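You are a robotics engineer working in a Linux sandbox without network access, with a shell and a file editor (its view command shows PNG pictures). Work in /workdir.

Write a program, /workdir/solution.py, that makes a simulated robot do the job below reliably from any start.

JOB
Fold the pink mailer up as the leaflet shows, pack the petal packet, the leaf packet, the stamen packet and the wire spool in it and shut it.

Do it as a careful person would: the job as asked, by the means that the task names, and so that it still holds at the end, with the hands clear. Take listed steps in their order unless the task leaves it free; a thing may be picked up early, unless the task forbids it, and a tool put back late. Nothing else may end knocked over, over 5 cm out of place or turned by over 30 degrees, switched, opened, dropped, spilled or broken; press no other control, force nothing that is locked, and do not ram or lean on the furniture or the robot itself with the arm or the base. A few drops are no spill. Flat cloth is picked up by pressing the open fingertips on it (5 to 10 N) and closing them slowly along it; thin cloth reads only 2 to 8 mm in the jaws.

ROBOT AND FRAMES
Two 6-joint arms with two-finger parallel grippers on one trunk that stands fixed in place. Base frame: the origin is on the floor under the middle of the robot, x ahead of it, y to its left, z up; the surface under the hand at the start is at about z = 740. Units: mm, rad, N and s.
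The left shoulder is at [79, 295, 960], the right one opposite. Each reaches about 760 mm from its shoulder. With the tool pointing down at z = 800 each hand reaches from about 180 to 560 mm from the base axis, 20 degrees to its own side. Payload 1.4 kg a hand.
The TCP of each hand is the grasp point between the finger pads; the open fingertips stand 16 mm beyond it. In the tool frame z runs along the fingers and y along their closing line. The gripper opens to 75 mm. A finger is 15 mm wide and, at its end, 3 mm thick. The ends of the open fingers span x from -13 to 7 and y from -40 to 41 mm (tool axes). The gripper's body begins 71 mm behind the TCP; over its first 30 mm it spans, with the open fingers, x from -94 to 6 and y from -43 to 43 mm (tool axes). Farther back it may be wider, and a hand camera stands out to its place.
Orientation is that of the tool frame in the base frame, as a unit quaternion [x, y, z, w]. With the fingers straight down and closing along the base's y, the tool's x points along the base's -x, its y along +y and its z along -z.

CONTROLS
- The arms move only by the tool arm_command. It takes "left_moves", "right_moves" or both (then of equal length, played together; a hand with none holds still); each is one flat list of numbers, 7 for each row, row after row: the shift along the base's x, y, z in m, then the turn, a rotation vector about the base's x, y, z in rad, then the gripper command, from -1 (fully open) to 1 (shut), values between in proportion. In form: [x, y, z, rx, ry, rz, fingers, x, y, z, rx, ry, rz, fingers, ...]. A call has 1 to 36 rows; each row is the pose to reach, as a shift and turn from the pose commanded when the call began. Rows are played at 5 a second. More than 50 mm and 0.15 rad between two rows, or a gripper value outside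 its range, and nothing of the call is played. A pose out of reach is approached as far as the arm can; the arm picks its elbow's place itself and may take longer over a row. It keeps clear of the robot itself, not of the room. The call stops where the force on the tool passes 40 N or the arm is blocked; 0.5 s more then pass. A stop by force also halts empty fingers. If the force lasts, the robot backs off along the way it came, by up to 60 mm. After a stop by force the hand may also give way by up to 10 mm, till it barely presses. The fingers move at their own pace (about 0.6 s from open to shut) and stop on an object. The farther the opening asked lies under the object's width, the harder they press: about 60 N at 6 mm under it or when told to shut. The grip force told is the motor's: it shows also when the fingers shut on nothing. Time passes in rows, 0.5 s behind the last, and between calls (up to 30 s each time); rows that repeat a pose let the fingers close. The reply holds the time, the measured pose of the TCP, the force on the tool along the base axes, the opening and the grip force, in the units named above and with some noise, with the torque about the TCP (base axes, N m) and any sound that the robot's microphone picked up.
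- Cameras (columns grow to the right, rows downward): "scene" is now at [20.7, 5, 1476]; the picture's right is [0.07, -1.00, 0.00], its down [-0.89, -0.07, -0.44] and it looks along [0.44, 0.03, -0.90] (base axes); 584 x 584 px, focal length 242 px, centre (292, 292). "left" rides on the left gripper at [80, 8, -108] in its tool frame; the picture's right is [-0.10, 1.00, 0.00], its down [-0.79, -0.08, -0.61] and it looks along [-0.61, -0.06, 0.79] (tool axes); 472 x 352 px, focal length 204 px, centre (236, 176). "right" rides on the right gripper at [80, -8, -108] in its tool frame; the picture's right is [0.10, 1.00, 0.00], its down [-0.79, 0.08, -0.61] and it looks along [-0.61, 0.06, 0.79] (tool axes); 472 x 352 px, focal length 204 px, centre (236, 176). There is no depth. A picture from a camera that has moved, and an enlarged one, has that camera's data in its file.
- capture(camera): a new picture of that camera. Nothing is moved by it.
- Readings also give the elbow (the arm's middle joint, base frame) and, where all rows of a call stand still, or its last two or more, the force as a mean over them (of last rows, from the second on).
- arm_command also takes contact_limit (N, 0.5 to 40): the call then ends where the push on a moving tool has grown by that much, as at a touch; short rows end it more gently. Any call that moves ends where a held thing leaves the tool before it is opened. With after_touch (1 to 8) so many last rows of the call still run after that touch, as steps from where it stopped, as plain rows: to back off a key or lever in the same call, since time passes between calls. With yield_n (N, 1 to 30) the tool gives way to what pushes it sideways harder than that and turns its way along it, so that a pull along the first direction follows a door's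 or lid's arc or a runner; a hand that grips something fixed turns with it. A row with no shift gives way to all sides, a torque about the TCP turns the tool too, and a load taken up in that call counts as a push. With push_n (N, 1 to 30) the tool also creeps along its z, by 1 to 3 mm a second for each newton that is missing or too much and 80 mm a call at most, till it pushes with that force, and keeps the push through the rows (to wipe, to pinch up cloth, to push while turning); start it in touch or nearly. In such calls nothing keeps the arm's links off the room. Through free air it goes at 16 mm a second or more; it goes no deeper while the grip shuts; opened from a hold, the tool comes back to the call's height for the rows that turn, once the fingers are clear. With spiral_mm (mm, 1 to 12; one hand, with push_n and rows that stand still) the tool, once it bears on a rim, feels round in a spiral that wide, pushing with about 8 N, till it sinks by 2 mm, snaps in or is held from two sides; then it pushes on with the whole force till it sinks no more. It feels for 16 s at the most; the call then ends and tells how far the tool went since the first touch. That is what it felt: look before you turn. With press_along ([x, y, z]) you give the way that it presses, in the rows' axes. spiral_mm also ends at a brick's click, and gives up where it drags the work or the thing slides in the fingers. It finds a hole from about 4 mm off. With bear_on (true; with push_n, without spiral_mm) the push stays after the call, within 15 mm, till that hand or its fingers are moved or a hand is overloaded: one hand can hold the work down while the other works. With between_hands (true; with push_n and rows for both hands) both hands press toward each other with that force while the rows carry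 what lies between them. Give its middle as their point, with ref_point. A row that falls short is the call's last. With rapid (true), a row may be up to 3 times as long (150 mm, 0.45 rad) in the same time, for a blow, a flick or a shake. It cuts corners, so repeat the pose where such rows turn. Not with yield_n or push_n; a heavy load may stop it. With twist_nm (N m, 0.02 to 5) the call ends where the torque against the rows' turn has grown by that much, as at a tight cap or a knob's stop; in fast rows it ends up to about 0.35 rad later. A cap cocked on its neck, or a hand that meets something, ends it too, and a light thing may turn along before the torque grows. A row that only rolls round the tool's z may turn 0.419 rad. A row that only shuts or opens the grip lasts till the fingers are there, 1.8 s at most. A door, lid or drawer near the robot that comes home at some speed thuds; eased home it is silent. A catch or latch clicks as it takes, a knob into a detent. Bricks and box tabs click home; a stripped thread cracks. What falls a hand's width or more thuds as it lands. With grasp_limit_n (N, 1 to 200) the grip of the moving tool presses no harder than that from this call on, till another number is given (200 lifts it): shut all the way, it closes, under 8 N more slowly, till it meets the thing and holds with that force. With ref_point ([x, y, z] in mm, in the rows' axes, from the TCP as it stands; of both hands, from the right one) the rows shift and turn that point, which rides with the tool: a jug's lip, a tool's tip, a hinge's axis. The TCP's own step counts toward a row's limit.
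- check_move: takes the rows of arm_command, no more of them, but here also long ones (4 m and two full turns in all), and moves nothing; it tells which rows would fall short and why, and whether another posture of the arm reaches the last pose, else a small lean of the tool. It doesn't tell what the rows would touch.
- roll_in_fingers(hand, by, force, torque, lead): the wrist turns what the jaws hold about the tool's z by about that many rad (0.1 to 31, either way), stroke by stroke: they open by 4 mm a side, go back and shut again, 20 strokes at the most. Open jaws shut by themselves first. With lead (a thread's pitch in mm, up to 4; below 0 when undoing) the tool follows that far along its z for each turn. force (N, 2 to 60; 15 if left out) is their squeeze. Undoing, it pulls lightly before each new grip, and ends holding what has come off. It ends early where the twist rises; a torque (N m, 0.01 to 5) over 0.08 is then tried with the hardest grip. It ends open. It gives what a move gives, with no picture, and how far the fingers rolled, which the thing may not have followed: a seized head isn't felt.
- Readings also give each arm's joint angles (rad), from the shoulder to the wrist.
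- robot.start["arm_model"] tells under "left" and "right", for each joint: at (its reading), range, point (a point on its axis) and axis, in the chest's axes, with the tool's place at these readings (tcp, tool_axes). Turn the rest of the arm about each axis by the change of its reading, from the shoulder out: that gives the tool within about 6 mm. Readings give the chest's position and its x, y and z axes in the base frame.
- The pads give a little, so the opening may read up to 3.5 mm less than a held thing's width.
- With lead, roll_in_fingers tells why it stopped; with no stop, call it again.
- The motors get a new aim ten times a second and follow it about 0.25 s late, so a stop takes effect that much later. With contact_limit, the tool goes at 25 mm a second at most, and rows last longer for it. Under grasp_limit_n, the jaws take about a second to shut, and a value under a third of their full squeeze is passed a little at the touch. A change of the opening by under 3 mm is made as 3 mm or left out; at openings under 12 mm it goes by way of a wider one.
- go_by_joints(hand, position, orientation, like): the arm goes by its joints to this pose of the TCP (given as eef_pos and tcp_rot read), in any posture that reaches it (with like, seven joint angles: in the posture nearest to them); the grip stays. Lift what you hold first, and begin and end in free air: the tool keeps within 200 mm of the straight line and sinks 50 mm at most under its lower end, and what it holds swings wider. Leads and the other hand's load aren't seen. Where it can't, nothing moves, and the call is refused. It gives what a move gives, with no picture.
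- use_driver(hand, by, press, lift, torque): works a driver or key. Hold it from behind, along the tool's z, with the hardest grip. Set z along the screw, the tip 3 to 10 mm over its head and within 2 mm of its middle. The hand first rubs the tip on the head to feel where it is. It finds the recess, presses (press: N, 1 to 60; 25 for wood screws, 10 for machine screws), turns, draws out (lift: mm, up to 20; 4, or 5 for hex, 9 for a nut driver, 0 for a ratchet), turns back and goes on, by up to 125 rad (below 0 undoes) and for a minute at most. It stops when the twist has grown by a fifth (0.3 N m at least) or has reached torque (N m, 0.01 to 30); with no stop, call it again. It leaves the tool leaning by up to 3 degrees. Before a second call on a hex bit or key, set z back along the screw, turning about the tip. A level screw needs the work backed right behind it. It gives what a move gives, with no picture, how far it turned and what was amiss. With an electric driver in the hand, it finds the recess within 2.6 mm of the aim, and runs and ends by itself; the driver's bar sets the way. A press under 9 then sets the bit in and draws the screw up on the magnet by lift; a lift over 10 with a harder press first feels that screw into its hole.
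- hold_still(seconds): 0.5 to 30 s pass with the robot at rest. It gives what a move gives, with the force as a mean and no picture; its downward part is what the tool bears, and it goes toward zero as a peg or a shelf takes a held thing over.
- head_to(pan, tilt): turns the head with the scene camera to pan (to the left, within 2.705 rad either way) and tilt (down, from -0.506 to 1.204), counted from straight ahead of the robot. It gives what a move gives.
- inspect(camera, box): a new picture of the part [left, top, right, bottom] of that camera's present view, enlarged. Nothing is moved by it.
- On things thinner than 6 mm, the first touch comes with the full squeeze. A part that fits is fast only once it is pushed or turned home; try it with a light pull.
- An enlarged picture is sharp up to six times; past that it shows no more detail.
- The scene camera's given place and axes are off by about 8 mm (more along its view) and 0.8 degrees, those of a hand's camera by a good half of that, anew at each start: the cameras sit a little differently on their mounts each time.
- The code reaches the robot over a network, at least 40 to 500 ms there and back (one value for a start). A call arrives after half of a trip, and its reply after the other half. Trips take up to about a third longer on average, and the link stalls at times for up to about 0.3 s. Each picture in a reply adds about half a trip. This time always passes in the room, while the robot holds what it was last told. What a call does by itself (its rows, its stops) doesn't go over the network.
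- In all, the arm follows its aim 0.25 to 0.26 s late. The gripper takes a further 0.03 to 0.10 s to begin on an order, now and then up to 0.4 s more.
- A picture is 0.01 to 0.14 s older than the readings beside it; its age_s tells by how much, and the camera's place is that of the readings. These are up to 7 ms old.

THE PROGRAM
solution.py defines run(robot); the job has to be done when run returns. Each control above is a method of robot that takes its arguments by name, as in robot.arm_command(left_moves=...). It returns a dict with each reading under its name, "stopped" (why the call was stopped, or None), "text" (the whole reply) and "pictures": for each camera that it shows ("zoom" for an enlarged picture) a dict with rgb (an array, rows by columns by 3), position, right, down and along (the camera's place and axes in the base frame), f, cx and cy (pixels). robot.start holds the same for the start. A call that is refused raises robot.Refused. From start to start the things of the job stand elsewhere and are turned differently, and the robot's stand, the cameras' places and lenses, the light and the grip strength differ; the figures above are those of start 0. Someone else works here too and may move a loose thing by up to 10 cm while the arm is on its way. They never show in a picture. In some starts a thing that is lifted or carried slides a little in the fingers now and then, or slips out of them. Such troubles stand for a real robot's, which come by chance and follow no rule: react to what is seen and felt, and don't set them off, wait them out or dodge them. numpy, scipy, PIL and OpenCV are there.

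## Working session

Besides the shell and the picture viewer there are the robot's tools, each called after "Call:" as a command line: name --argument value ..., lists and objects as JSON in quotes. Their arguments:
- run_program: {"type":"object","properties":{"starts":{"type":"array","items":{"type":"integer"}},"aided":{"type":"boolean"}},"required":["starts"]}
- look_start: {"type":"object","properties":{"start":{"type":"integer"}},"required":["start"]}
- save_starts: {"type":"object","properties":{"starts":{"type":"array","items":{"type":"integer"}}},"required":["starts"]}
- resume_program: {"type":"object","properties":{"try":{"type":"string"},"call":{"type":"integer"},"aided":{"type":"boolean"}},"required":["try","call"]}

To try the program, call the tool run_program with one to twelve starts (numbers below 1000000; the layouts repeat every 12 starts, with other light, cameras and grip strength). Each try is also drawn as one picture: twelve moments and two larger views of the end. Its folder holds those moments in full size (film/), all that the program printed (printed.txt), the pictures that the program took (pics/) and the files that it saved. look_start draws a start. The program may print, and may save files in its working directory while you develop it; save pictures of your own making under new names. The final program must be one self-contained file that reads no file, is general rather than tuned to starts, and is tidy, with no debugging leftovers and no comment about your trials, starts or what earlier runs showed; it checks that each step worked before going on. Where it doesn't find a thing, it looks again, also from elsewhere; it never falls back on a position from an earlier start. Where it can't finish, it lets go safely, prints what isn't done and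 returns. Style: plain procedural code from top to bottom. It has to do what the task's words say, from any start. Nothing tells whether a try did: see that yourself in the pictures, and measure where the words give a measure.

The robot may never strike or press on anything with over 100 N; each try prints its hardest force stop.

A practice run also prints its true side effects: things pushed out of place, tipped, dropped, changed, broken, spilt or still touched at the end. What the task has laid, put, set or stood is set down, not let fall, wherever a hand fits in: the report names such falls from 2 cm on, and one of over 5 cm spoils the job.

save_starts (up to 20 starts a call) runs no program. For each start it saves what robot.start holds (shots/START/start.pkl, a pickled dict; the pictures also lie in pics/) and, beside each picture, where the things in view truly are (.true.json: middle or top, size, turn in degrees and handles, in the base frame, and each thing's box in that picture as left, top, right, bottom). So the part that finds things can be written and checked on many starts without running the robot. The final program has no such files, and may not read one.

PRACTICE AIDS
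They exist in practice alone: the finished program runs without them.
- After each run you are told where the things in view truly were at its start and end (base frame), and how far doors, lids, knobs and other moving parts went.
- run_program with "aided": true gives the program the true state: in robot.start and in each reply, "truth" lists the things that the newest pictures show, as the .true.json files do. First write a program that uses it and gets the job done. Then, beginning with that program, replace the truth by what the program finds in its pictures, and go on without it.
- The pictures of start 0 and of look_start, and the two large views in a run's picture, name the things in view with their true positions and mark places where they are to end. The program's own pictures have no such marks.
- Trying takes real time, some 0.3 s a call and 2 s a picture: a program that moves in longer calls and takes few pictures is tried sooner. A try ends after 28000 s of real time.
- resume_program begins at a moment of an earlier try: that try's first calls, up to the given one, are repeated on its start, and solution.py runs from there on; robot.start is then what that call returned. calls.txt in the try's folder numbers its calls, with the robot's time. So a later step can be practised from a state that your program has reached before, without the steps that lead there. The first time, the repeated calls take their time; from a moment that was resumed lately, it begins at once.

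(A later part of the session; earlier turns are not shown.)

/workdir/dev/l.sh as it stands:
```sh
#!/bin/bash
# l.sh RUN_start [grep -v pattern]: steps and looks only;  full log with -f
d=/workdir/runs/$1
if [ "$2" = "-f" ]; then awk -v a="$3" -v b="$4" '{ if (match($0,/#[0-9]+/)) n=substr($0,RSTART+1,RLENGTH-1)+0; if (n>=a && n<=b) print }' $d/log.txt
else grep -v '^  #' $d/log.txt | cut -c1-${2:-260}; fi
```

```bash
cd /workdir; dev/l.sh 042_start0 -f 141 330 | cut -c1-230
```

```text
LOOK #141 t=258 x=387 y=41 b=-60 u0.000 | ERR y+2 
  things pe(363,435,1) le(465,442,2) st(363,-431,-1) wi(466,-436,1) | true pe(359,440,9,-1) le(462,447,8,1) st(366,-439,8,1) wi(471,-443,8,-60)
STEP fold_front
  #148 get_under_front:8 r(83,-85,6) e(3,2,0) g75 l(-82,-114,39) e(-2,2,-4) g75 | 
  #149 get_under_front:10 r(79,-87,2) e(-1,-2,0) g69 | y=41
  #150 get_under_front:14 r(78,-85,13) e(-2,-2,-0) g66 l(-73,-87,42) e(7,-1,-4) g75 | F=21
  #151 get_under_front:16 r(79,-75,63) e(-1,0,-2) g75 | F=8 y=39
  #152 pin_floor:2 r(0,29,7) e(0,3,1) g0 | 
  #153 pin_floor:4 r(-5,27,7) e(-5,1,6) g0 | F=13
  #154 fold_front:13 l(-60,-44,79) e(0,-2,-5) g75 | F=86
  #155 fold_front:14 l(-62,-123,27) e(-2,2,2) g51 | F=42
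  #156 fold_front:18 l(-61,-14,38) e(-1,6,6) g0 | Lfe=-4 Rfe=-4 F=137
  #157 wait | Lfe=-6 Rfe=-6
  #158 fold_front:20 l(-62,-106,116) e(-2,0,1) g0 r(0,29,86) e(0,3,-5) g0 | Lfe=-1 Rfe=-1 F=81
LOOK #160 t=308 F=81 x=388 y=41 b=-60 u0.000 | ERR  
STEP raise_back
  #161 take_panel:2 l(-14,-60,25) e(1,-2,-1) g60 | 
  #162 take_panel:3 l(-14,-58,24) e(1,1,-1) g2 | F=85
  #163 raise_back:10 l(-15,-53,132) e(-2,3,-3) g2 | F=71 RO=-2 x=393 y=41 tilt=19
  #164 raise_back:12 l(-14,-59,134) e(-1,-2,-1) g2 | x=385 y=53 b=-42
  #165 raise_back:14 r(143,166,39) e(-1,1,-1) g75 | 
  #166 raise_back:15 r(62,161,42) e(-0,1,-1) g75 | F=73 x=388 b=-40
  #167 raise_back:16 l(-14,-58,27) e(-1,-2,1) g2 | F=97 RO=2 RW=4 x=386 y=51 tilt=6
  #168 raise_back:18 l(-15,-51,4) e(0,5,0) g56 | F=81 K=9 lid=2 RW=12 tilt=0
  #169 raise_back:20 r(61,33,106) e(1,7,-1) g75 | K=93 lid=-0 RW=15
  #170 wait | 
  #171 raise_back:22 r(147,106,101) e(2,-2,-1) g75 | K=45 RW=6
  #172 raise_back:23 l(-16,-56,87) e(-1,-2,-2) g57 | 
  NOTE 173 ["right hand out of reach, approached as far as the arm can: row 9 (row 9: the arm would meet the robot's body; short by 5.0 mm and 0.035 rad)"]
  #174 let_go:8 l(-118,-260,147) e(1,-3,-0) g75 | 
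  #175 let_go:8 l(-111,-263,219) e(7,-6,1) g75 | 
  #176 let_go:8 l(-112,-263,260) e(7,-6,2) g75 | 
  #178 let_go:8 r(314,158,143) e(4,-2,-2) g75 | 
  NOTE 179 ["right hand out of reach, approached as far as the arm can: row 1 (row 1: the arm would meet the robot's body; short by 19.0 mm and 0.035 rad)"]
  #179 let_go:8 r(313,158,144) e(-33,24,-54) g75 | 
  NOTE 180 ["right hand out of reach, approached as far as the arm can: row 1 (row 1: the arm would meet the robot's body; short by 22.0 mm and 0.017 rad)"]
  #180 let_go:8 r(313,159,148) e(-1,1,-36) g75 | 
  NOTE 182 ["right hand out of reach, approached as far as the arm can: row 1 (row 1: the arm would meet the robot's body; short by 30.0 mm and 0.122 rad)"]
  #183 let_go:8 l(-122,-284,253) e(-2,0,-0) g75 | 
  #184 let_go:8 l(-120,-287,322) e(-1,-3,-2) g75 | 
  #185 let_go:8 l(-119,-287,360) e(-1,-3,-4) g75 | 
  #187 let_go:8 r(313,159,148) e(-0,-0,-0) g75 | 
  NOTE 188 ["right hand out of reach, approached as far as the arm can: row 1 (row 1: the arm would meet the robot's body; short by 19.0 mm and 0.035 rad)"]
  #188 let_go:8 r(313,159,148) e(-36,25,-55) g75 | 
  #189 let_go:8 r(311,159,193) e(-2,-0,4) g75 | 
LOOK #192 t=383 F=81 K=46 lid=4 RW=9 x=386 y=50 b=-41 u0.000 | ERR  
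STEP fold_back
  #193 fold_back:10 r(7,130,53) e(2,-1,-4) g0 l(-197,-8,6) e(1,2,4) g52 | 
  #194 fold_back:15 r(8,-16,61) e(3,1,3) g0 | Lbe=-3 K=138 lid=9
  #195 wait | Lbe=-8 K=140
  #196 fold_back:17 r(63,138,99) e(-2,3,-1) g0 | Lbe=-1 K=80 lid=1 Rbe=-1
  #197 fold_back:18 l(-209,-11,81) e(-1,-1,-1) g52 | 
LOOK #199 t=413 F=80 K=80 lid=3 RW=8 x=386 y=50 b=-41 u0.000 | ERR  
STEP fold_ears right
  #200 take_panel:2 l(-38,-61,25) e(0,-2,-0) g60 | 
  #201 take_panel:3 l(-36,-60,24) e(2,-2,-2) g2 | F=85 K=78 x=385 y=53
  #202 carry:2 l(-38,-53,30) e(-2,4,-0) g2 | F=83 x=391 y=49 tilt=4
  #203 carry:4 l(-34,-57,25) e(2,0,-1) g2 | F=88 K=76 x=399 y=-1 b=1 tilt=0
  #204 fold_ear:12 r(131,-94,28) e(2,-4,-2) g0 | 
  #205 fold_ear:15 r(69,-36,32) e(2,-6,-0) g0 | Rfe=151
  #206 wait | 
  #207 fold_ear:17 r(165,-31,62) e(1,3,-0) g0 | Rfe=87
  #208 fold_ear:12 r(128,101,26) e(0,-1,2) g0 | 
  #209 fold_ear:15 r(60,43,43) e(-7,7,8) g0 | K=64 Rbe=140
  #210 wait | 
  #211 fold_ear:17 r(166,19,66) e(2,0,0) g0 | Rbe=80
  #212 fold_ears:6 l(-86,-59,95) e(1,2,-0) g56 | F=81
LOOK #214 t=472 F=80 K=66 lid=2 LW=-2 Rfe=89 Rbe=80 RW=4 x=400 y=1 u0.000 | ERR  
STEP fold_ears left
  #215 take_panel:2 r(40,-60,24) e(2,-0,-1) g60 | 
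  #216 take_panel:3 r(37,-58,24) e(-1,2,-1) g2 | F=84 x=402
  #217 carry:2 r(37,-51,32) e(-0,6,1) g2 | x=406 y=1 tilt=4
  #218 carry:4 r(35,-53,27) e(-2,4,2) g2 | F=88 x=401 y=-1 tilt=0
  #219 fold_ear:12 l(-131,-94,28) e(-2,-4,-2) g0 | 
  #220 fold_ear:15 l(-67,-38,30) e(1,-9,-2) g0 | Lfe=150
  #221 wait | 
  #222 fold_ear:17 l(-165,-32,62) e(-1,2,-0) g0 | Lfe=86
  #223 fold_ear:12 l(-127,106,13) e(0,-2,1) g0 | 
  #224 fold_ear:15 l(-55,51,45) e(11,6,6) g0 | Lbe=147 K=56
  #225 wait | 
  #226 fold_ear:17 l(-165,30,71) e(-1,2,-1) g0 | Lbe=85
  #227 fold_ears:6 r(87,-63,95) e(-0,1,0) g55 | F=81
LOOK #229 t=530 F=81 K=64 lid=1 Lfe=88 Lbe=86 LW=-6 Rfe=90 Rbe=80 RW=-2 x=400 u0.000 | ERR K+8 RW-8 LW-7 
STEP right_lid right
  #230 take_panel:2 l(-39,-60,24) e(-1,-1,-1) g60 | K=60
  #231 take_panel:3 l(-36,-56,26) e(2,3,1) g2 | F=84 x=406
  #232 carry:2 l(-35,-53,30) e(1,4,-0) g2 | tilt=2
  #233 carry:4 l(-36,-51,29) e(0,6,3) g2 | F=87 K=62 x=395 b=-19 tilt=0
  #234 take_panel:2 r(112,112,111) e(2,0,-4) g69 | 
  #235 take_panel:3 r(112,112,110) e(2,-0,-5) g3 | RW=-1
  #236 right_lid:9 r(109,85,121) e(1,7,-3) g3 | K=82 lid=-3 RW=-25
  #237 right_lid:11 r(112,77,124) e(3,2,-2) g3 | RW=-12 tilt=2
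  #238 right_lid:12 r(169,94,163) e(-0,-0,-3) g49 | K=80 tilt=0
  #239 carry:2 l(-36,-56,29) e(-0,1,-2) g2 | x=397 y=-3
  #240 carry:4 l(-33,-59,28) e(3,-1,2) g2 | K=78 RW=-10 b=-0
  #241 right_lid:14 l(-87,-55,99) e(1,4,4) g56 | F=81
LOOK #243 t=579 F=80 K=84 lid=-7 Lfe=88 Lbe=86 LW=-6 Rfe=90 Rbe=80 RW=-18 x=397 y=-1 u0.000 | ERR K+7 lid-6 RW-8 LW-6 
STEP raise_side right
  #244 take_panel:2 l(-39,-60,23) e(-1,-1,-3) g60 | 
  #245 take_panel:3 l(-37,-58,24) e(1,1,-2) g2 | F=84 x=402
  #246 carry:2 l(-37,-52,31) e(0,6,1) g2 | x=405 y=-4 tilt=4
  #247 carry:4 l(-37,-54,26) e(1,3,1) g2 | F=88 K=76 x=402 y=-1 tilt=0
  #248 raise_side:12 r(232,-6,43) e(1,2,-0) g75 l(-45,-61,31) e(-3,-0,-2) g2 | LO=7 y=1 tilt=7
  #249 raise_side:15 r(181,-10,43) e(0,-2,-2) g75 | 
  #250 raise_side:16 l(-35,-57,27) e(3,4,1) g2 | LO=1 RS=3 RO=7 RI=3 y=-3 tilt=0
  #251 raise_side:18 r(78,-8,129) e(2,0,-2) g75 | Rfe=90 RS=7 RO=90 RI=5 Rbe=90
  #252 wait | 
  #253 raise_side:20 r(195,-9,119) e(-1,-1,0) g75 | RS=1 RO=48 RI=1
  #254 raise_side:21 l(-86,-61,96) e(1,2,1) g56 | Rfe=87 F=81
LOOK #256 t=622 F=81 K=79 lid=-4 Lfe=89 Lbe=86 LW=-6 RO=48 RS=2 RI=-1 Rfe=88 Rbe=80 RW=-16 x=402 y=-1 u0.000 | ERR K+4 Rbe-10 RW-6 LW-6 
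STEP right_lid right
  #257 take_panel:2 l(-39,-60,25) e(-1,-2,-1) g60 | 
  #258 take_panel:3 l(-37,-58,25) e(1,1,0) g2 | F=85 x=407
  #259 carry:2 l(-37,-53,31) e(-0,4,1) g2 | tilt=3
  #260 carry:4 l(-38,-50,28) e(-1,7,3) g2 | F=87 Rbe=80 x=397 b=-19 tilt=0
  #261 take_panel:2 r(111,90,122) e(2,-1,-2) g72 | 
  #262 take_panel:3 r(109,91,122) e(0,0,-1) g3 | K=77 RW=-15
  #263 right_lid:9 r(108,85,123) e(1,7,-0) g3 | K=81 RW=-25
  #264 right_lid:11 r(111,77,126) e(1,2,0) g3 | lid=-3 RW=-12
  #265 right_lid:12 r(171,95,165) e(1,1,-1) g50 | 
  #266 carry:2 l(-36,-55,30) e(1,2,-0) g2 | x=399 tilt=2
  #267 carry:4 l(-34,-58,27) e(3,-1,2) g2 | K=78 b=-0 tilt=0
  #268 right_lid:14 l(-87,-59,95) e(1,1,-0) g56 | F=81
LOOK #270 t=673 F=80 K=84 lid=-6 Lfe=88 Lbe=86 LW=-6 RO=43 RS=8 RI=-1 Rfe=90 Rbe=81 RW=-16 x=399 y=-2 u0.000 | ERR RS+7 K+6 lid-5 RW-5 LW-6 
STEP fold_side right
  #271 take_panel:2 l(-38,-59,25) e(0,0,-0) g60 | 
  #272 take_panel:3 l(-36,-56,25) e(2,3,-0) g2 | F=84 x=405
  #273 carry:2 l(-36,-51,32) e(1,6,2) g2 | K=76 x=407 tilt=4
  #274 carry:4 l(-35,-54,27) e(2,3,2) g2 | F=88 x=402 y=-1 tilt=0
  #275 fold_side:11 r(206,-12,47) e(-1,-4,-3) g53 l(-36,-56,28) e(2,5,3) g2 | 
  #276 fold_side:15 r(77,-3,65) e(-2,5,4) g53 | Rfe=89 RS=67 RO=89 RI=32 Rbe=96
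  #277 fold_side:17 r(84,-0,44) e(-7,8,15) g26 | RS=50 RI=96 Rbe=90
  #278 fold_side:18 r(88,-0,42) e(-7,8,8) g18 | RS=42 RI=115
  #279 fold_side:20 r(85,4,36) e(-10,12,10) g19 | RS=49 RI=113 K=78
  #280 fold_side:21 r(93,-49,83) e(-2,-1,-0) g40 | Rfe=87 RS=33 RO=51 RI=66 Rbe=80
  #281 fold_side:22 l(-85,-61,96) e(2,2,1) g56 | F=81
  #283 press_side:2 r(94,-19,70) e(1,1,0) g16 | RO=38 x=406 y=-4 b=3
  #284 press_side:4 r(91,-8,60) e(-2,12,-5) g16 | Rfe=92 F=92
  #285 press_side:5 r(95,-18,115) e(2,2,0) g16 | Rfe=87 F=81 RS=31 RI=63
LOOK #287 t=736 F=80 K=82 lid=-4 Lfe=86 Lbe=86 LW=-6 RO=36 RS=82 RI=15 Rfe=92 Rbe=81 RW=-16 x=406 y=-4 b=2 u0.000 | ERR Rfe+4 RS+52 RI-48 K+5 RW-5 LW-6 
STEP fold_side right
  #288 take_panel:2 l(-41,-59,26) e(-3,-0,1) g60 | 
  #289 take_panel:3 l(-38,-57,28) e(0,2,2) g2 | F=84 x=411
  #290 carry:2 l(-38,-54,32) e(-0,4,2) g2 | tilt=2
  #291 carry:4 l(-35,-53,30) e(3,5,4) g2 | F=88 x=404 y=0 b=1 tilt=0
  #292 fold_side:11 r(207,-12,46) e(0,-4,-3) g52 l(-37,-57,31) e(3,5,5) g2 | 
  #293 fold_side:15 r(91,-14,59) e(12,-6,-3) g52 | RS=40 RO=29 RI=82 Rbe=67
  #294 fold_side:17 r(116,-11,36) e(25,-3,7) g28 | Rfe=63 RS=62 RO=2 RI=74 Rbe=69
  #295 fold_side:18 r(117,-11,36) e(22,-3,2) g25 | RS=85 RO=0 RI=50
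  #296 fold_side:20 r(116,-9,35) e(21,-1,9) g26 | RS=76 RI=59
  #297 fold_side:21 r(93,-48,84) e(-2,0,1) g40 | Rfe=80 RS=44 RO=20 RI=66 K=80 Rbe=80
  #298 fold_side:22 l(-89,-63,95) e(0,1,-1) g56 | F=81
  #300 press_side:2 r(94,-22,70) e(1,-2,0) g16 | 
  #301 press_side:4 r(92,-12,57) e(-1,8,-8) g16 | Rfe=83 F=92 RO=0
  #302 press_side:5 r(94,-19,115) e(1,1,-0) g16 | Rfe=81 F=81 RO=12
LOOK #304 t=799 F=82 K=80 lid=1 Lfe=88 Lbe=86 LW=-1 RO=22 RS=5 RI=99 Rfe=83 Rbe=82 RW=-16 x=402 y=2 u0.000 | ERR RS-39 RO+10 RI+33 RW-5 x-2 
STEP right_lid right
  #305 take_panel:2 l(-39,-58,25) e(-1,-0,0) g60 | 
  #306 take_panel:3 l(-37,-55,26) e(1,3,1) g2 | F=86 K=77 x=408
  #307 carry:2 l(-37,-53,30) e(0,4,-0) g2 | tilt=2
  #308 carry:4 l(-38,-49,29) e(-1,8,3) g2 | x=399 b=-18 tilt=0
  #309 take_panel:2 r(110,82,122) e(1,-2,-3) g70 | 
  #310 take_panel:3 r(108,83,121) e(-1,-1,-4) g3 | K=80 RW=-16
  #311 right_lid:9 r(108,84,122) e(0,6,-2) g3 | lid=-2 RW=-26 y=-2
  #312 right_lid:11 r(111,76,126) e(1,2,-1) g3 | F=88 RW=-12 tilt=2
  #313 right_lid:12 r(171,95,165) e(1,0,-2) g50 | F=87 tilt=0
  #314 carry:2 l(-36,-55,30) e(1,2,-0) g2 | K=78 x=401 y=-4 tilt=2
  #315 carry:4 l(-33,-57,29) e(3,0,4) g2 | F=88 x=398 b=-0 tilt=0
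  #316 right_lid:14 l(-87,-59,96) e(2,2,1) g56 | F=81
LOOK #318 t=850 F=80 K=82 lid=-5 Lfe=88 Lbe=86 LW=-4 RO=16 RS=12 RI=99 Rfe=83 Rbe=81 RW=-19 x=398 y=-1 b=-1 u0.000 | ERR RS-32 RI+34 K+5 RW-7 
STEP raise_side right
  #319 take_panel:2 l(-38,-58,24) e(0,1,-1) g60 | 
  #320 take_panel:3 l(-36,-57,25) e(2,2,-1) g2 | F=84 x=403
  #321 carry:2 l(-36,-53,30) e(1,5,-0) g2 | K=76 x=405 tilt=3
  #322 carry:4 l(-35,-54,27) e(2,4,2) g2 | F=88 x=403 tilt=0
  #323 raise_side:12 r(232,-7,44) e(1,1,1) g75 l(-45,-60,32) e(-3,1,-1) g2 | LO=6 y=2 tilt=7
  #324 raise_side:15 r(181,-10,42) e(0,-2,-3) g75 | 
  #325 raise_side:16 l(-35,-57,28) e(3,5,2) g2 | LO=1 y=-1 tilt=0
  #326 raise_side:18 r(75,-10,131) e(-1,-2,-1) g75 | 
  #327 wait | 
  #328 raise_side:20 r(195,-5,118) e(0,3,-1) g75 | 
  #329 raise_side:21 l(-86,-60,97) e(1,3,2) g56 | F=81
```

```bash
cd /workdir; ls runs | tail -12; ls dev; grep -n "" dev/geo2.py | head -80
```

```text
041_start2
041_start3
041_start4
041_start5
041_start6
041_start7
041_start8
041_start9
042_start0
042_start3
042_start6
042_start8
a2.py
a3.py
a4.py
a5.py
a6.py
a7.py
a8.py
a9.py
c1.py
cal.pkl
cal_const.py
card.py
devlib.py
dry.py
dry2.py
e1.py
e10.py
e11.py
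e12.py
e13.py
e14.py
e15.py
e16.py
e17.py
e18.py
e19.py
e2.py
e20.py
e21.py
e22.py
e23.py
e3.py
e4.py
e5.py
e6.py
e7.py
e8.py
e9.py
geo.py
geo2.py
kin.py
l.sh
lg.sh
lib0.py
lib1.py
lib2.py
lib3.py
mk.sh
mont.py
o1.txt
o2.txt
off.py
opt.py
plot.py
steps.py
steps_old1.py
t1.py
t10.py
t11.py
t12.py
t13.py
t2.py
t3.py
t4.py
t5.py
t6.py
t7.py
t8.py
t9.py
top.py
v1.py
v2.py
v3.py
v4.py
v5.py
v6.py
vis0.py
1:# hand/arm clouds for the new source
2:from scipy.spatial import cKDTree
3:V=vec
4:def unit(v): return v/norm(v)
5:_g=open('/workdir/dev/geo.py').read(); exec(_g[_g.index('def hand_parts'):_g.index('def arm_cloud')]); exec(_g[_g.index('def poly_dist'):_g.index('def clear')])
6:def arm_cloud(m,q,step=9):
7:    p,R,ax,pt=chain(m,q); d=ax[4]*np.sign(ax[4]@(pt[4]-pt[5]))
8:    return np.vstack([tube(pt[4]-d*5,pt[4]+d*58,32,step),tube(pt[3]-ax[3]*45,pt[3]+ax[3]*45,34,step),tube(pt[3],pt[2],36,step*2),tube(pt[3],pt[4]+d*20,25,step)])
9:def clear(h,p,R,g,shape,lim=8,q=None):
10:    N,P=hand_cloud(h,p,R,g); out={}
11:    if q is not None: A=arm_cloud(arms[h]['true'],q,7); N=np.r_[N,['arm']*len(A)]; P=np.vstack([P,A])
12:    for n,(Rp,t) in panel_poses(shape).items():
13:        Q=(P-t)@Rp; m=abs(Q[:,2])<lim+2
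14:        if not m.any(): continue
15:        e=poly_dist(Q[m,:2],PANELS[n][3]); z=abs(Q[m,2])-1.5
16:        d=np.where(z<1.2,e,np.hypot(np.maximum(e,0),z)); d=np.where((z<1.2)&(e<0)&(N[m]=='tip'),z,d)
17:        for part in set(N[m][d<lim]): out[n+'/'+part]=round(d[N[m]==part].min())
18:    for part in set(N[P[:,2]<TABLE+lim]): out['table/'+part]=round(P[N==part,2].min()-TABLE)
19:    return out
20:def render(hands,shape,az=200,el=35,size=480,scale=.8,ctr=None):
21:    a,e=np.radians(az),np.radians(el); v=V(np.cos(a)*np.cos(e),np.sin(a)*np.cos(e),np.sin(e)); r=unit(np.cross(UP,v)); u=np.cross(v,r); ctr=at(0,0,60) if ctr is None else ctr
22:    pts=[];col=[]
23:    for n,(Rp,t) in panel_poses(shape).items():
24:        poly=np.array(PANELS[n][3]); lo,hi=poly.min(0),poly.max(0); G=np.stack(np.meshgrid(np.arange(lo[0],hi[0],.7),np.arange(lo[1],hi[1],.7)),-1).reshape(-1,2)
25:        d=poly_dist(G,poly); G=G[d<0]; pts.append(t+np.c_[G,0*G[:,0]]@Rp.T); col.append(np.where(d[d<0,None]>-1.5,V(90,60,130),V(200,170,245)*(.65+.35*abs(Rp[:,2]@unit(V(.3,.5,1))))))
26:    for h,p,R,g,q in hands:
27:        for n,c in hand_parts(g,h):
28:            P=cloud(c,1.0); pts.append(p+P@R.T); k=V(110,110,110)+(V(60,0,0) if h=='left' else V(0,50,0)); col.append(k*(.55+.6*((P-P.mean(0))@R.T@unit(V(.3,.2,1))/60+.5).clip(0,1))[:,None])
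29:        P=arm_cloud(arms[h]['true'],q,3); pts.append(P); col.append(P*0+(V(150,110,110) if h=='left' else V(110,150,110))*(.8+.4*np.sin(P[:,2:]/25)))
30:    P=np.vstack(pts)-ctr; C=np.vstack(col); o=np.argsort(P@v); x=(size/2+scale*P[o]@r).astype(int); y=(size/2-scale*P[o]@u).astype(int); m=(x>=0)&(x<size-1)&(y>=0)&(y<size-1)
31:    im=np.full((size,size,3),235,np.uint8)
32:    for dx,dy in((1,0),(0,1),(0,0)): im[y[m]+dy,x[m]+dx]=C[o][m].clip(0,255)
33:    return im
```

```bash
cd /workdir; for s in 3 6 8; do echo == $s; grep -E "get_under_front|STEP fold_front|NOTE|SETBACK" runs/042_start$s/log.txt | head -24 | cut -c1-170; done; sed -n 1,200p dev/steps.py | grep -n "def " | head -30
```

```text
== 3
STEP fold_front
  #179 get_under_front:8 r(84,-88,6) e(4,-0,1) g75 l(-84,-117,41) e(-4,-1,-2) g75 | 
  NOTE 180 ['stopped in row 5 (right hand): the force on the tool passed its limit at 40 N (the readings are from after the stop); the commanded pose is now the measured 
  #180 get_under_front:10 r(81,-89,-1) e(1,-4,-3) g75 | 
SETBACK stopped in row 5 (right hand): the force on the tool passed its limit at 40 N (the readings are from after the stop); the commanded pose is now the measured one
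STEP fold_front
  #191 get_under_front:8 r(82,-89,7) e(2,-1,2) g75 l(-84,-116,40) e(-4,-0,-3) g75 | 
  #192 get_under_front:10 r(80,-90,2) e(-0,-5,0) g68 | 
  #193 get_under_front:14 r(78,-84,12) e(-2,-2,-1) g52 l(-77,-86,43) e(3,0,-3) g75 | F=4
  #194 get_under_front:16 r(81,-76,63) e(1,-2,-2) g75 | 
STEP fold_front
  #204 get_under_front:8 r(83,-88,6) e(3,-1,0) g75 l(-83,-116,41) e(-3,0,-2) g75 | 
  #205 get_under_front:10 r(80,-89,2) e(-0,-4,0) g67 | 
  #206 get_under_front:14 r(78,-81,12) e(-2,0,-1) g44 l(-78,-85,45) e(2,1,-1) g75 | 
  #207 get_under_front:16 r(80,-74,63) e(0,-0,-2) g75 | 
STEP fold_front
  #217 get_under_front:8 r(83,-88,6) e(3,-1,0) g75 l(-84,-116,41) e(-4,-0,-1) g75 | 
  #218 get_under_front:10 r(80,-89,2) e(0,-4,0) g67 | y=48
  #219 get_under_front:14 r(79,-88,14) e(-1,-6,1) g60 l(-77,-86,44) e(3,0,-2) g75 | F=21 y=45
  #220 get_under_front:16 r(83,-75,62) e(3,-1,-3) g75 | F=9 x=409 y=42
== 6
STEP fold_front
  #181 get_under_front:8 r(82,-90,7) e(2,-3,2) g75 l(-86,-115,41) e(-6,1,-2) g75 | 
  #182 get_under_front:10 r(78,-87,1) e(-2,-2,-0) g65 | 
  #183 get_under_front:14 r(78,-86,13) e(-2,-4,-0) g64 l(-77,-86,43) e(3,0,-3) g75 | F=22
  #184 get_under_front:16 r(83,-72,60) e(3,1,-5) g75 | F=9 x=433 y=39
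== 8
STEP fold_front
  #101 get_under_front:8 r(83,-85,6) e(3,3,0) g74 l(-84,-116,40) e(-4,0,-3) g75 | 
  #102 get_under_front:10 r(79,-87,3) e(-1,-2,2) g71 | 
  #103 get_under_front:14 r(77,-81,14) e(-3,3,-0) g52 l(-76,-87,43) e(4,-1,-2) g75 | F=3
  #104 get_under_front:16 r(81,-76,63) e(1,-0,-3) g75 | y=37
STEP fold_front
  #114 get_under_front:8 r(83,-86,7) e(3,2,1) g75 l(-85,-116,41) e(-5,0,-2) g75 | 
  #115 get_under_front:10 r(78,-87,4) e(-2,-2,2) g69 | 
  #116 get_under_front:14 r(77,-85,15) e(-3,-2,1) g66 l(-77,-87,44) e(3,-1,-2) g75 | F=21
  #117 get_under_front:16 r(82,-75,62) e(2,-0,-4) g75 | F=8
SETBACK the front wall is not between the jaws
SETBACK the front wall is not between the jaws
1:def rest(*hands):
3:def rise(h,z):
6:def slide_blank(goal):
19:def place_blank(x,y,lid):
24:def arc(hinge,way,t,r,off):
27:def T(az=0,lean_to=0,lean=0): return hand(psi()+az,psi()+lean_to,lean)
28:def spring(t,length,rest=0):
31:def lower_finger(p,R,g):
33:def hold(k,p,R,via=(0,0,60),F=16):
36:def front_wall():
38:    def rolled(a,g=75):
47:    def way(ts,R,g,rest=0):
55:def front_grip(k,X,t=90,lift=0,F=0):
58:def take_front(k,X,*grip):
63:def box_from_grip(k,t):
66:def straddle(k,X):
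70:def drop_front(k):
72:def back_wall():
80:    def push(t,r,rest): return (spring(t,205,rest)+24*cs(t)[0])/r*D(0,*cs(90+t)[:2])
81:    def side(ts,rest=0):
88:    def behind(ts,rest):
97:def reachout(R,n,u):
100:def carry(k,X,x,y,lid):
103:def ear(h,wall):
105:    def way(ts,rest=0,clear=0):
117:def ears(h):
121:def finger(p,R,g,toward):
124:def riding(h,name,X,Y,phi,flip=1,**ang):
128:def open_wing(h):
130:    def way(back,lid,wing): return riding(h,name,110,183,35,back=back,lid=lid,**{name:wing})
```

```bash
cd /workdir; for s in 3 6 8; do echo == $s; grep -E "slide_blank|^LOOK" runs/042_start$s/log.txt | grep -v '^  #' | awk '/slide/{f=1} f' | grep -v STEP | head -8 | cut -c1-90; done; grep -A14 "STEP raise_back" runs/042_start8/log.txt | head -16 | cut -c1-150; sed -n 1,12p runs/042_start0/calls.txt | cut -c1-200
```

```text
== 3
LOOK #128 t=241 x=411 y=59 b=-118 u0.000 | ERR  
LOOK #139 t=262 x=422 y=64 b=-91 u0.000 | ERR  
LOOK #150 t=282 x=416 y=55 b=-78 u0.001 | ERR  
LOOK #161 t=301 x=413 y=49 b=-69 u0.000 | ERR  
LOOK #172 t=320 x=406 y=44 b=-64 u0.000 | ERR  
LOOK #190 t=351 F=-1 x=406 y=44 b=-64 u0.000 | ERR  
LOOK #203 t=399 F=5 x=406 y=45 b=-64 u0.000 | ERR  
LOOK #216 t=446 F=8 x=406 y=46 b=-65 u0.000 | ERR  
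== 6
LOOK #125 t=236 x=424 y=-5 b=-19 u0.000 | ERR  
LOOK #135 t=256 x=413 y=18 b=-40 u0.000 | ERR  
LOOK #145 t=273 x=413 y=35 b=-46 u0.000 | ERR  
LOOK #155 t=291 x=417 y=37 b=-49 u0.000 | ERR  
LOOK #165 t=308 x=423 y=40 b=-52 u0.000 | ERR  
LOOK #175 t=325 x=430 y=40 b=-55 u0.000 | ERR  
LOOK #193 t=375 F=79 x=433 y=39 b=-56 u0.001 | ERR  
LOOK #207 t=425 F=79 K=42 lid=7 RW=10 x=390 y=50 b=-41 u0.000 | ERR lid+7 y-2 
== 8
LOOK #95 t=149 x=388 y=34 b=-60 u0.000 | ERR  
LOOK #113 t=192 F=3 x=388 y=36 b=-61 u0.000 | ERR  
LOOK #126 t=235 F=81 x=387 y=35 b=-61 u0.000 | ERR x-2 
LOOK #140 t=281 F=106 K=-44 lid=86 LW=17 RW=-44 x=340 y=150 b=-38 u0.009 | ERR lid+82 RW-5
LOOK #149 t=301 F=120 K=-44 lid=50 LW=17 RW=8 x=382 y=116 b=-38 u0.023 | ERR lid+46 K-80 F
LOOK #158 t=320 F=80 K=24 lid=14 LW=11 RW=8 x=398 y=70 b=-46 u0.001 | ERR lid+9 K-10 LW+11
LOOK #172 t=366 F=81 K=42 lid=5 RW=10 x=376 y=54 b=-41 u0.000 | ERR  
LOOK #179 t=394 F=81 K=80 lid=2 LW=1 RW=6 x=377 y=56 b=-41 u0.000 | ERR  
STEP raise_back
  #127 take_panel:2 l(-15,-58,25) e(-0,0,-0) g60 | 
  #128 take_panel:3 l(-13,-57,24) e(2,1,-2) g2 | F=85
  #129 raise_back:10 l(-13,-57,134) e(-0,-0,-1) g2 | F=71 y=41 tilt=19
  #130 raise_back:12 l(-14,-59,133) e(-1,-2,-2) g2 | x=385 y=52 b=-44
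  #131 raise_back:14 r(143,166,40) e(-1,1,-1) g74 | 
  #132 raise_back:15 r(64,163,39) e(2,3,-3) g75 | RW=5 y=55 b=-42
  #133 raise_back:16 l(-10,-70,30) e(3,-14,4) g2 | lid=-3 tuck=-3 RW=18 F=95 x=374 y=59 tilt=2
  #134 raise_back:18 l(-16,-52,3) e(-1,4,0) g55 | lid=2 RW=16 K=4 F=81 y=62 tilt=0
  #135 raise_back:20 r(60,26,109) e(-0,0,2) g74 | lid=4 tuck=-1 RW=13 K=85
  #136 wait | 
  #137 raise_back:22 r(146,107,101) e(1,-1,-1) g74 | RW=6 K=41
  #138 raise_back:23 l(-18,-55,87) e(-3,-1,-2) g56 | K=39 F=76 x=384 y=54 tilt=39
LOOK #140 t=281 F=106 K=-44 lid=86 LW=17 RW=-44 x=340 y=150 b=-38 u0.009 | ERR lid+82 RW-50 K-80 F+39 LW+17 x+14 y-17 
STEP raise_back
  #141 take_panel:2 l(-13,-59,24) e(2,-3,-1) g60 | F=78 x=359 y=127 b=-39
1 3.6 s arm_command
2 4.0 s inspect
3 5.0 s inspect
4 9.6 s arm_command
5 10.0 s capture
6 13.1 s arm_command
7 13.5 s capture
8 16.2 s arm_command
9 16.6 s capture
10 20.3 s arm_command
11 20.7 s capture
12 24.1 s arm_command
```

```bash
cd /workdir; grep -E "slide_blank:" runs/042_start6/log.txt | head -18 | tail -12 | cut -c1-150; grep -E "slide_blank:" runs/042_start3/log.txt | head -9 | cut -c1-150; cat dev/dry2.py | head -60
```

```text
  #141 slide_blank:6 l(-64,-79,10) e(1,-3,-1) g0 r(65,104,12) e(0,-3,1) g0 | 
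  #142 slide_blank:11 l(-143,-17,1) e(-4,3,-2) g0 r(64,76,3) e(-2,3,0) g0 | y=35 b=-47
  #143 slide_blank:14 l(-140,-20,50) e(-1,-0,-3) g0 r(67,74,50) e(1,1,-3) g0 | 
  #151 slide_blank:6 l(-59,-79,11) e(2,-0,0) g0 r(61,105,10) e(-0,-4,-1) g0 | 
  #152 slide_blank:11 l(-122,-28,1) e(-4,3,-2) g0 r(60,103,4) e(-4,4,1) g0 | x=418 y=37 b=-49
  #153 slide_blank:14 l(-119,-32,51) e(-1,-1,-2) g0 r(65,101,50) e(1,1,-3) g0 | 
  #161 slide_blank:6 l(-57,-81,12) e(2,-1,1) g0 r(61,110,13) e(2,-0,2) g0 | 
  #162 slide_blank:11 l(-111,-37,1) e(-0,2,-2) g0 r(62,106,3) e(-1,4,-0) g0 | x=424 y=40 b=-53
  #163 slide_blank:14 l(-111,-39,50) e(-1,-0,-3) g0 r(64,104,49) e(1,2,-4) g0 | 
  #171 slide_blank:6 l(-56,-84,12) e(2,-3,1) g0 r(59,110,12) e(2,-2,1) g0 | 
  #172 slide_blank:11 l(-98,-50,1) e(-0,1,-2) g0 r(59,109,4) e(-1,1,1) g0 | x=431 b=-56
  #173 slide_blank:14 l(-98,-50,51) e(0,0,-2) g0 r(61,108,50) e(1,-0,-3) g0 | 
  #124 slide_blank:6 l(58,-79,12) e(0,2,1) g0 r(-59,116,10) e(-2,4,-1) g0 | 
  #125 slide_blank:11 l(121,23,1) e(5,2,-2) g0 r(-102,-18,4) e(2,2,1) g0 | x=412 y=59 b=-119
  #126 slide_blank:14 l(114,19,55) e(-1,-2,2) g0 r(-104,-19,49) e(0,2,-4) g0 | 
  #135 slide_blank:6 l(-14,-95,13) e(-0,2,2) g0 r(15,128,10) e(1,2,-1) g0 | 
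  #136 slide_blank:11 l(123,-1,1) e(6,-0,-2) g0 r(-78,101,4) e(4,0,1) g0 | x=423 y=65 b=-92
  #137 slide_blank:14 l(116,-1,54) e(-2,-0,1) g0 r(-80,101,49) e(3,1,-4) g0 | 
  #146 slide_blank:6 l(-37,-88,11) e(3,2,-0) g0 r(44,122,9) e(4,3,-2) g0 | 
  #147 slide_blank:11 l(97,-63,2) e(4,-2,-1) g0 r(9,143,4) e(5,-2,1) g0 | x=416 y=56 b=-78
  #148 slide_blank:14 l(91,-61,55) e(-2,-0,2) g0 r(7,143,51) e(2,-2,-2) g0 | 
# dry2.py START [steps to check...]: dry run without pictures; reports clearances of free-air rows
import sys,pickle,json
import numpy as np
for f in('p1_core','p2_vision','p3_steps','p4_things','p5_main'): exec(compile(open('/workdir/src/%s.py'%f).read(),f,'exec'))
exec(open('/workdir/dev/geo2.py').read())
S0=int(sys.argv[1]); CHECK=sys.argv[2:]; EDGE=[210,210,210,215,260,220,310,295,195,200,210,210][S0]
t=json.load(open('/workdir/shots/%d/pics/000_scene.true.json'%S0)); TR={x['name']:x for x in (t if isinstance(t,list) else t.get('things',t))}
TH={n:vec(*TR[n]['centre'][:2],TR[n]['yaw']) for n in SIZES}
class Fake:
    Refused=KeyboardInterrupt
    def __init__(s): s.start=pickle.load(open('/workdir/shots/0/start.pkl','rb')); s.r={k:v for k,v in s.start.items() if k!='pictures'}; s.r['text']=''; s.t=0; s.n=0
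    def arm_command(s,**kw): s.n+=1; return s.r
    def hold_still(s,seconds): s.t+=seconds; return s.r
    def go_by_joints(s,**k): return s.r
rb=Fake(); worst={}; cur={}
def names():
    f=sys._getframe(2); out=[]
    while f: out.append((f.f_code.co_name,f.f_lineno-f.f_code.co_firstlineno)); f=f.f_back
    return [n for n in out if n[0] not in('move','play')]
_lay=lay_rows
def lay_rows(h,pts,speed):
    keep=dict(arms[h]); out=[]
    for w in pts:
        rs=_lay(h,[w,dict(n=1)] if w is not pts[-1] else [w],speed); rs=rs if w is pts[-1] else rs[:-1]
        for r in rs:
            r['free']=bool(w.get('swing')); p,R=pose(arms[h]['true'],r['q']); e=norm(p-r['p']),np.degrees(norm(to_rotvec(R@r['R'].T)))
            if e[0]>2 or e[1]>4 and not(r['free'] and r is not rs[-1]): k=h[0]+' UNREACH %s:%d'%names()[0]; worst[k]=max(worst.get(k,(0,)),(round(sum(e)),round(e[0]),pts.index(w) if 0 else [x is w for x in pts].index(True)))
        arms[h].update(rs[-1]); out+=rs
    arms[h].update(keep); return out
_play=play
def play(steps,options):
    nm=names()[0]; tag='%s:%d'%nm; rb.t+=len(steps)*.2+.8
    if cur.get('step') in CHECK or 'all' in CHECK:
      for i,st in enumerate(steps):
        cl={}
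        for h in HANDS:
            r=st.get(h,arms[h]); p,R=pose(arms[h]['true'],r['q']); P=hand_cloud(h,*r['told'],r['g'])[1][::3]; cl[h]=np.vstack([P,arm_cloud(arms[h]['read'],r['motors'],16)])
            if h not in st: continue
            d=norm(np.maximum(abs(P)-(160,450,850),0)).min(); note={'plate':d} if d<25 else {}
            if r.get('free') or nm[0] in('set_down','take_thing') or nm==('take_panel',2) : note.update(clear(h,p,R,r['g'],mailer,lim=12 if r.get('free') else 3,q=r['q']))
            for k,v in note.items(): k='%s %s %s'%(tag,h[0],k); worst[k]=min(worst.get(k,99),round(v))
        d=cKDTree(cl[LEFT]).query(cl[RIGHT],distance_upper_bound=60)[0].min()
        if d<35:
            j=cKDTree(cl[LEFT]).query(cl[RIGHT])[0].argmin(); worst[tag+' hands']=min(worst.get(tag+' hands',(99,)),(round(d),*[int(x) for x in local(cl[RIGHT][j])]))
    for h,r in steps[-1].items():
        a=arms[h]; pu,w=torques(a['read'],r['q'],r['F'],r['at']); q=r['q']-FLEX*(w-pu)+BACKLASH*r['way']; p,R=pose(a['read'],q); g=r['g']
        if g==0: g={'get_under_front':66,'take_thing':cur.get('w',0),'set_down':cur.get('w',0)}.get(nm[0],2)
        rb.r.update({h+'_joint angles':list(np.insert(q,2,0)),h+'_eef_pos':p-R@TIP,h+'_tcp_rot':Rotation.from_matrix(R).as_quat(),h+'_opening':g})
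    _play(steps,options)
def calibrate():
    m=TR['pink mailer']; mailer.update({n:0 for n in PANELS if n!='floor'},x=m['centre'][0],y=m['centre'][1],bearing=wrap(m['yaw']+90)); world.update(calibrated=True,edge=EDGE,packed=[]); stand_by()
    for h in HANDS: arms[h]['colours']=0
def find_mailer(c): pass
def in_box(v,n): return n not in TH
def find_things(): world['things']=dict(TH)
def on_table(p): return np.array([EDGE<x and -650<y<520 for x,y in p])
hand_view=lambda h:0; placed=lambda *a:0
def find_thing(v,n,c): return TH[n].copy()
_cg=choose_grip
def choose_grip(*a):
```

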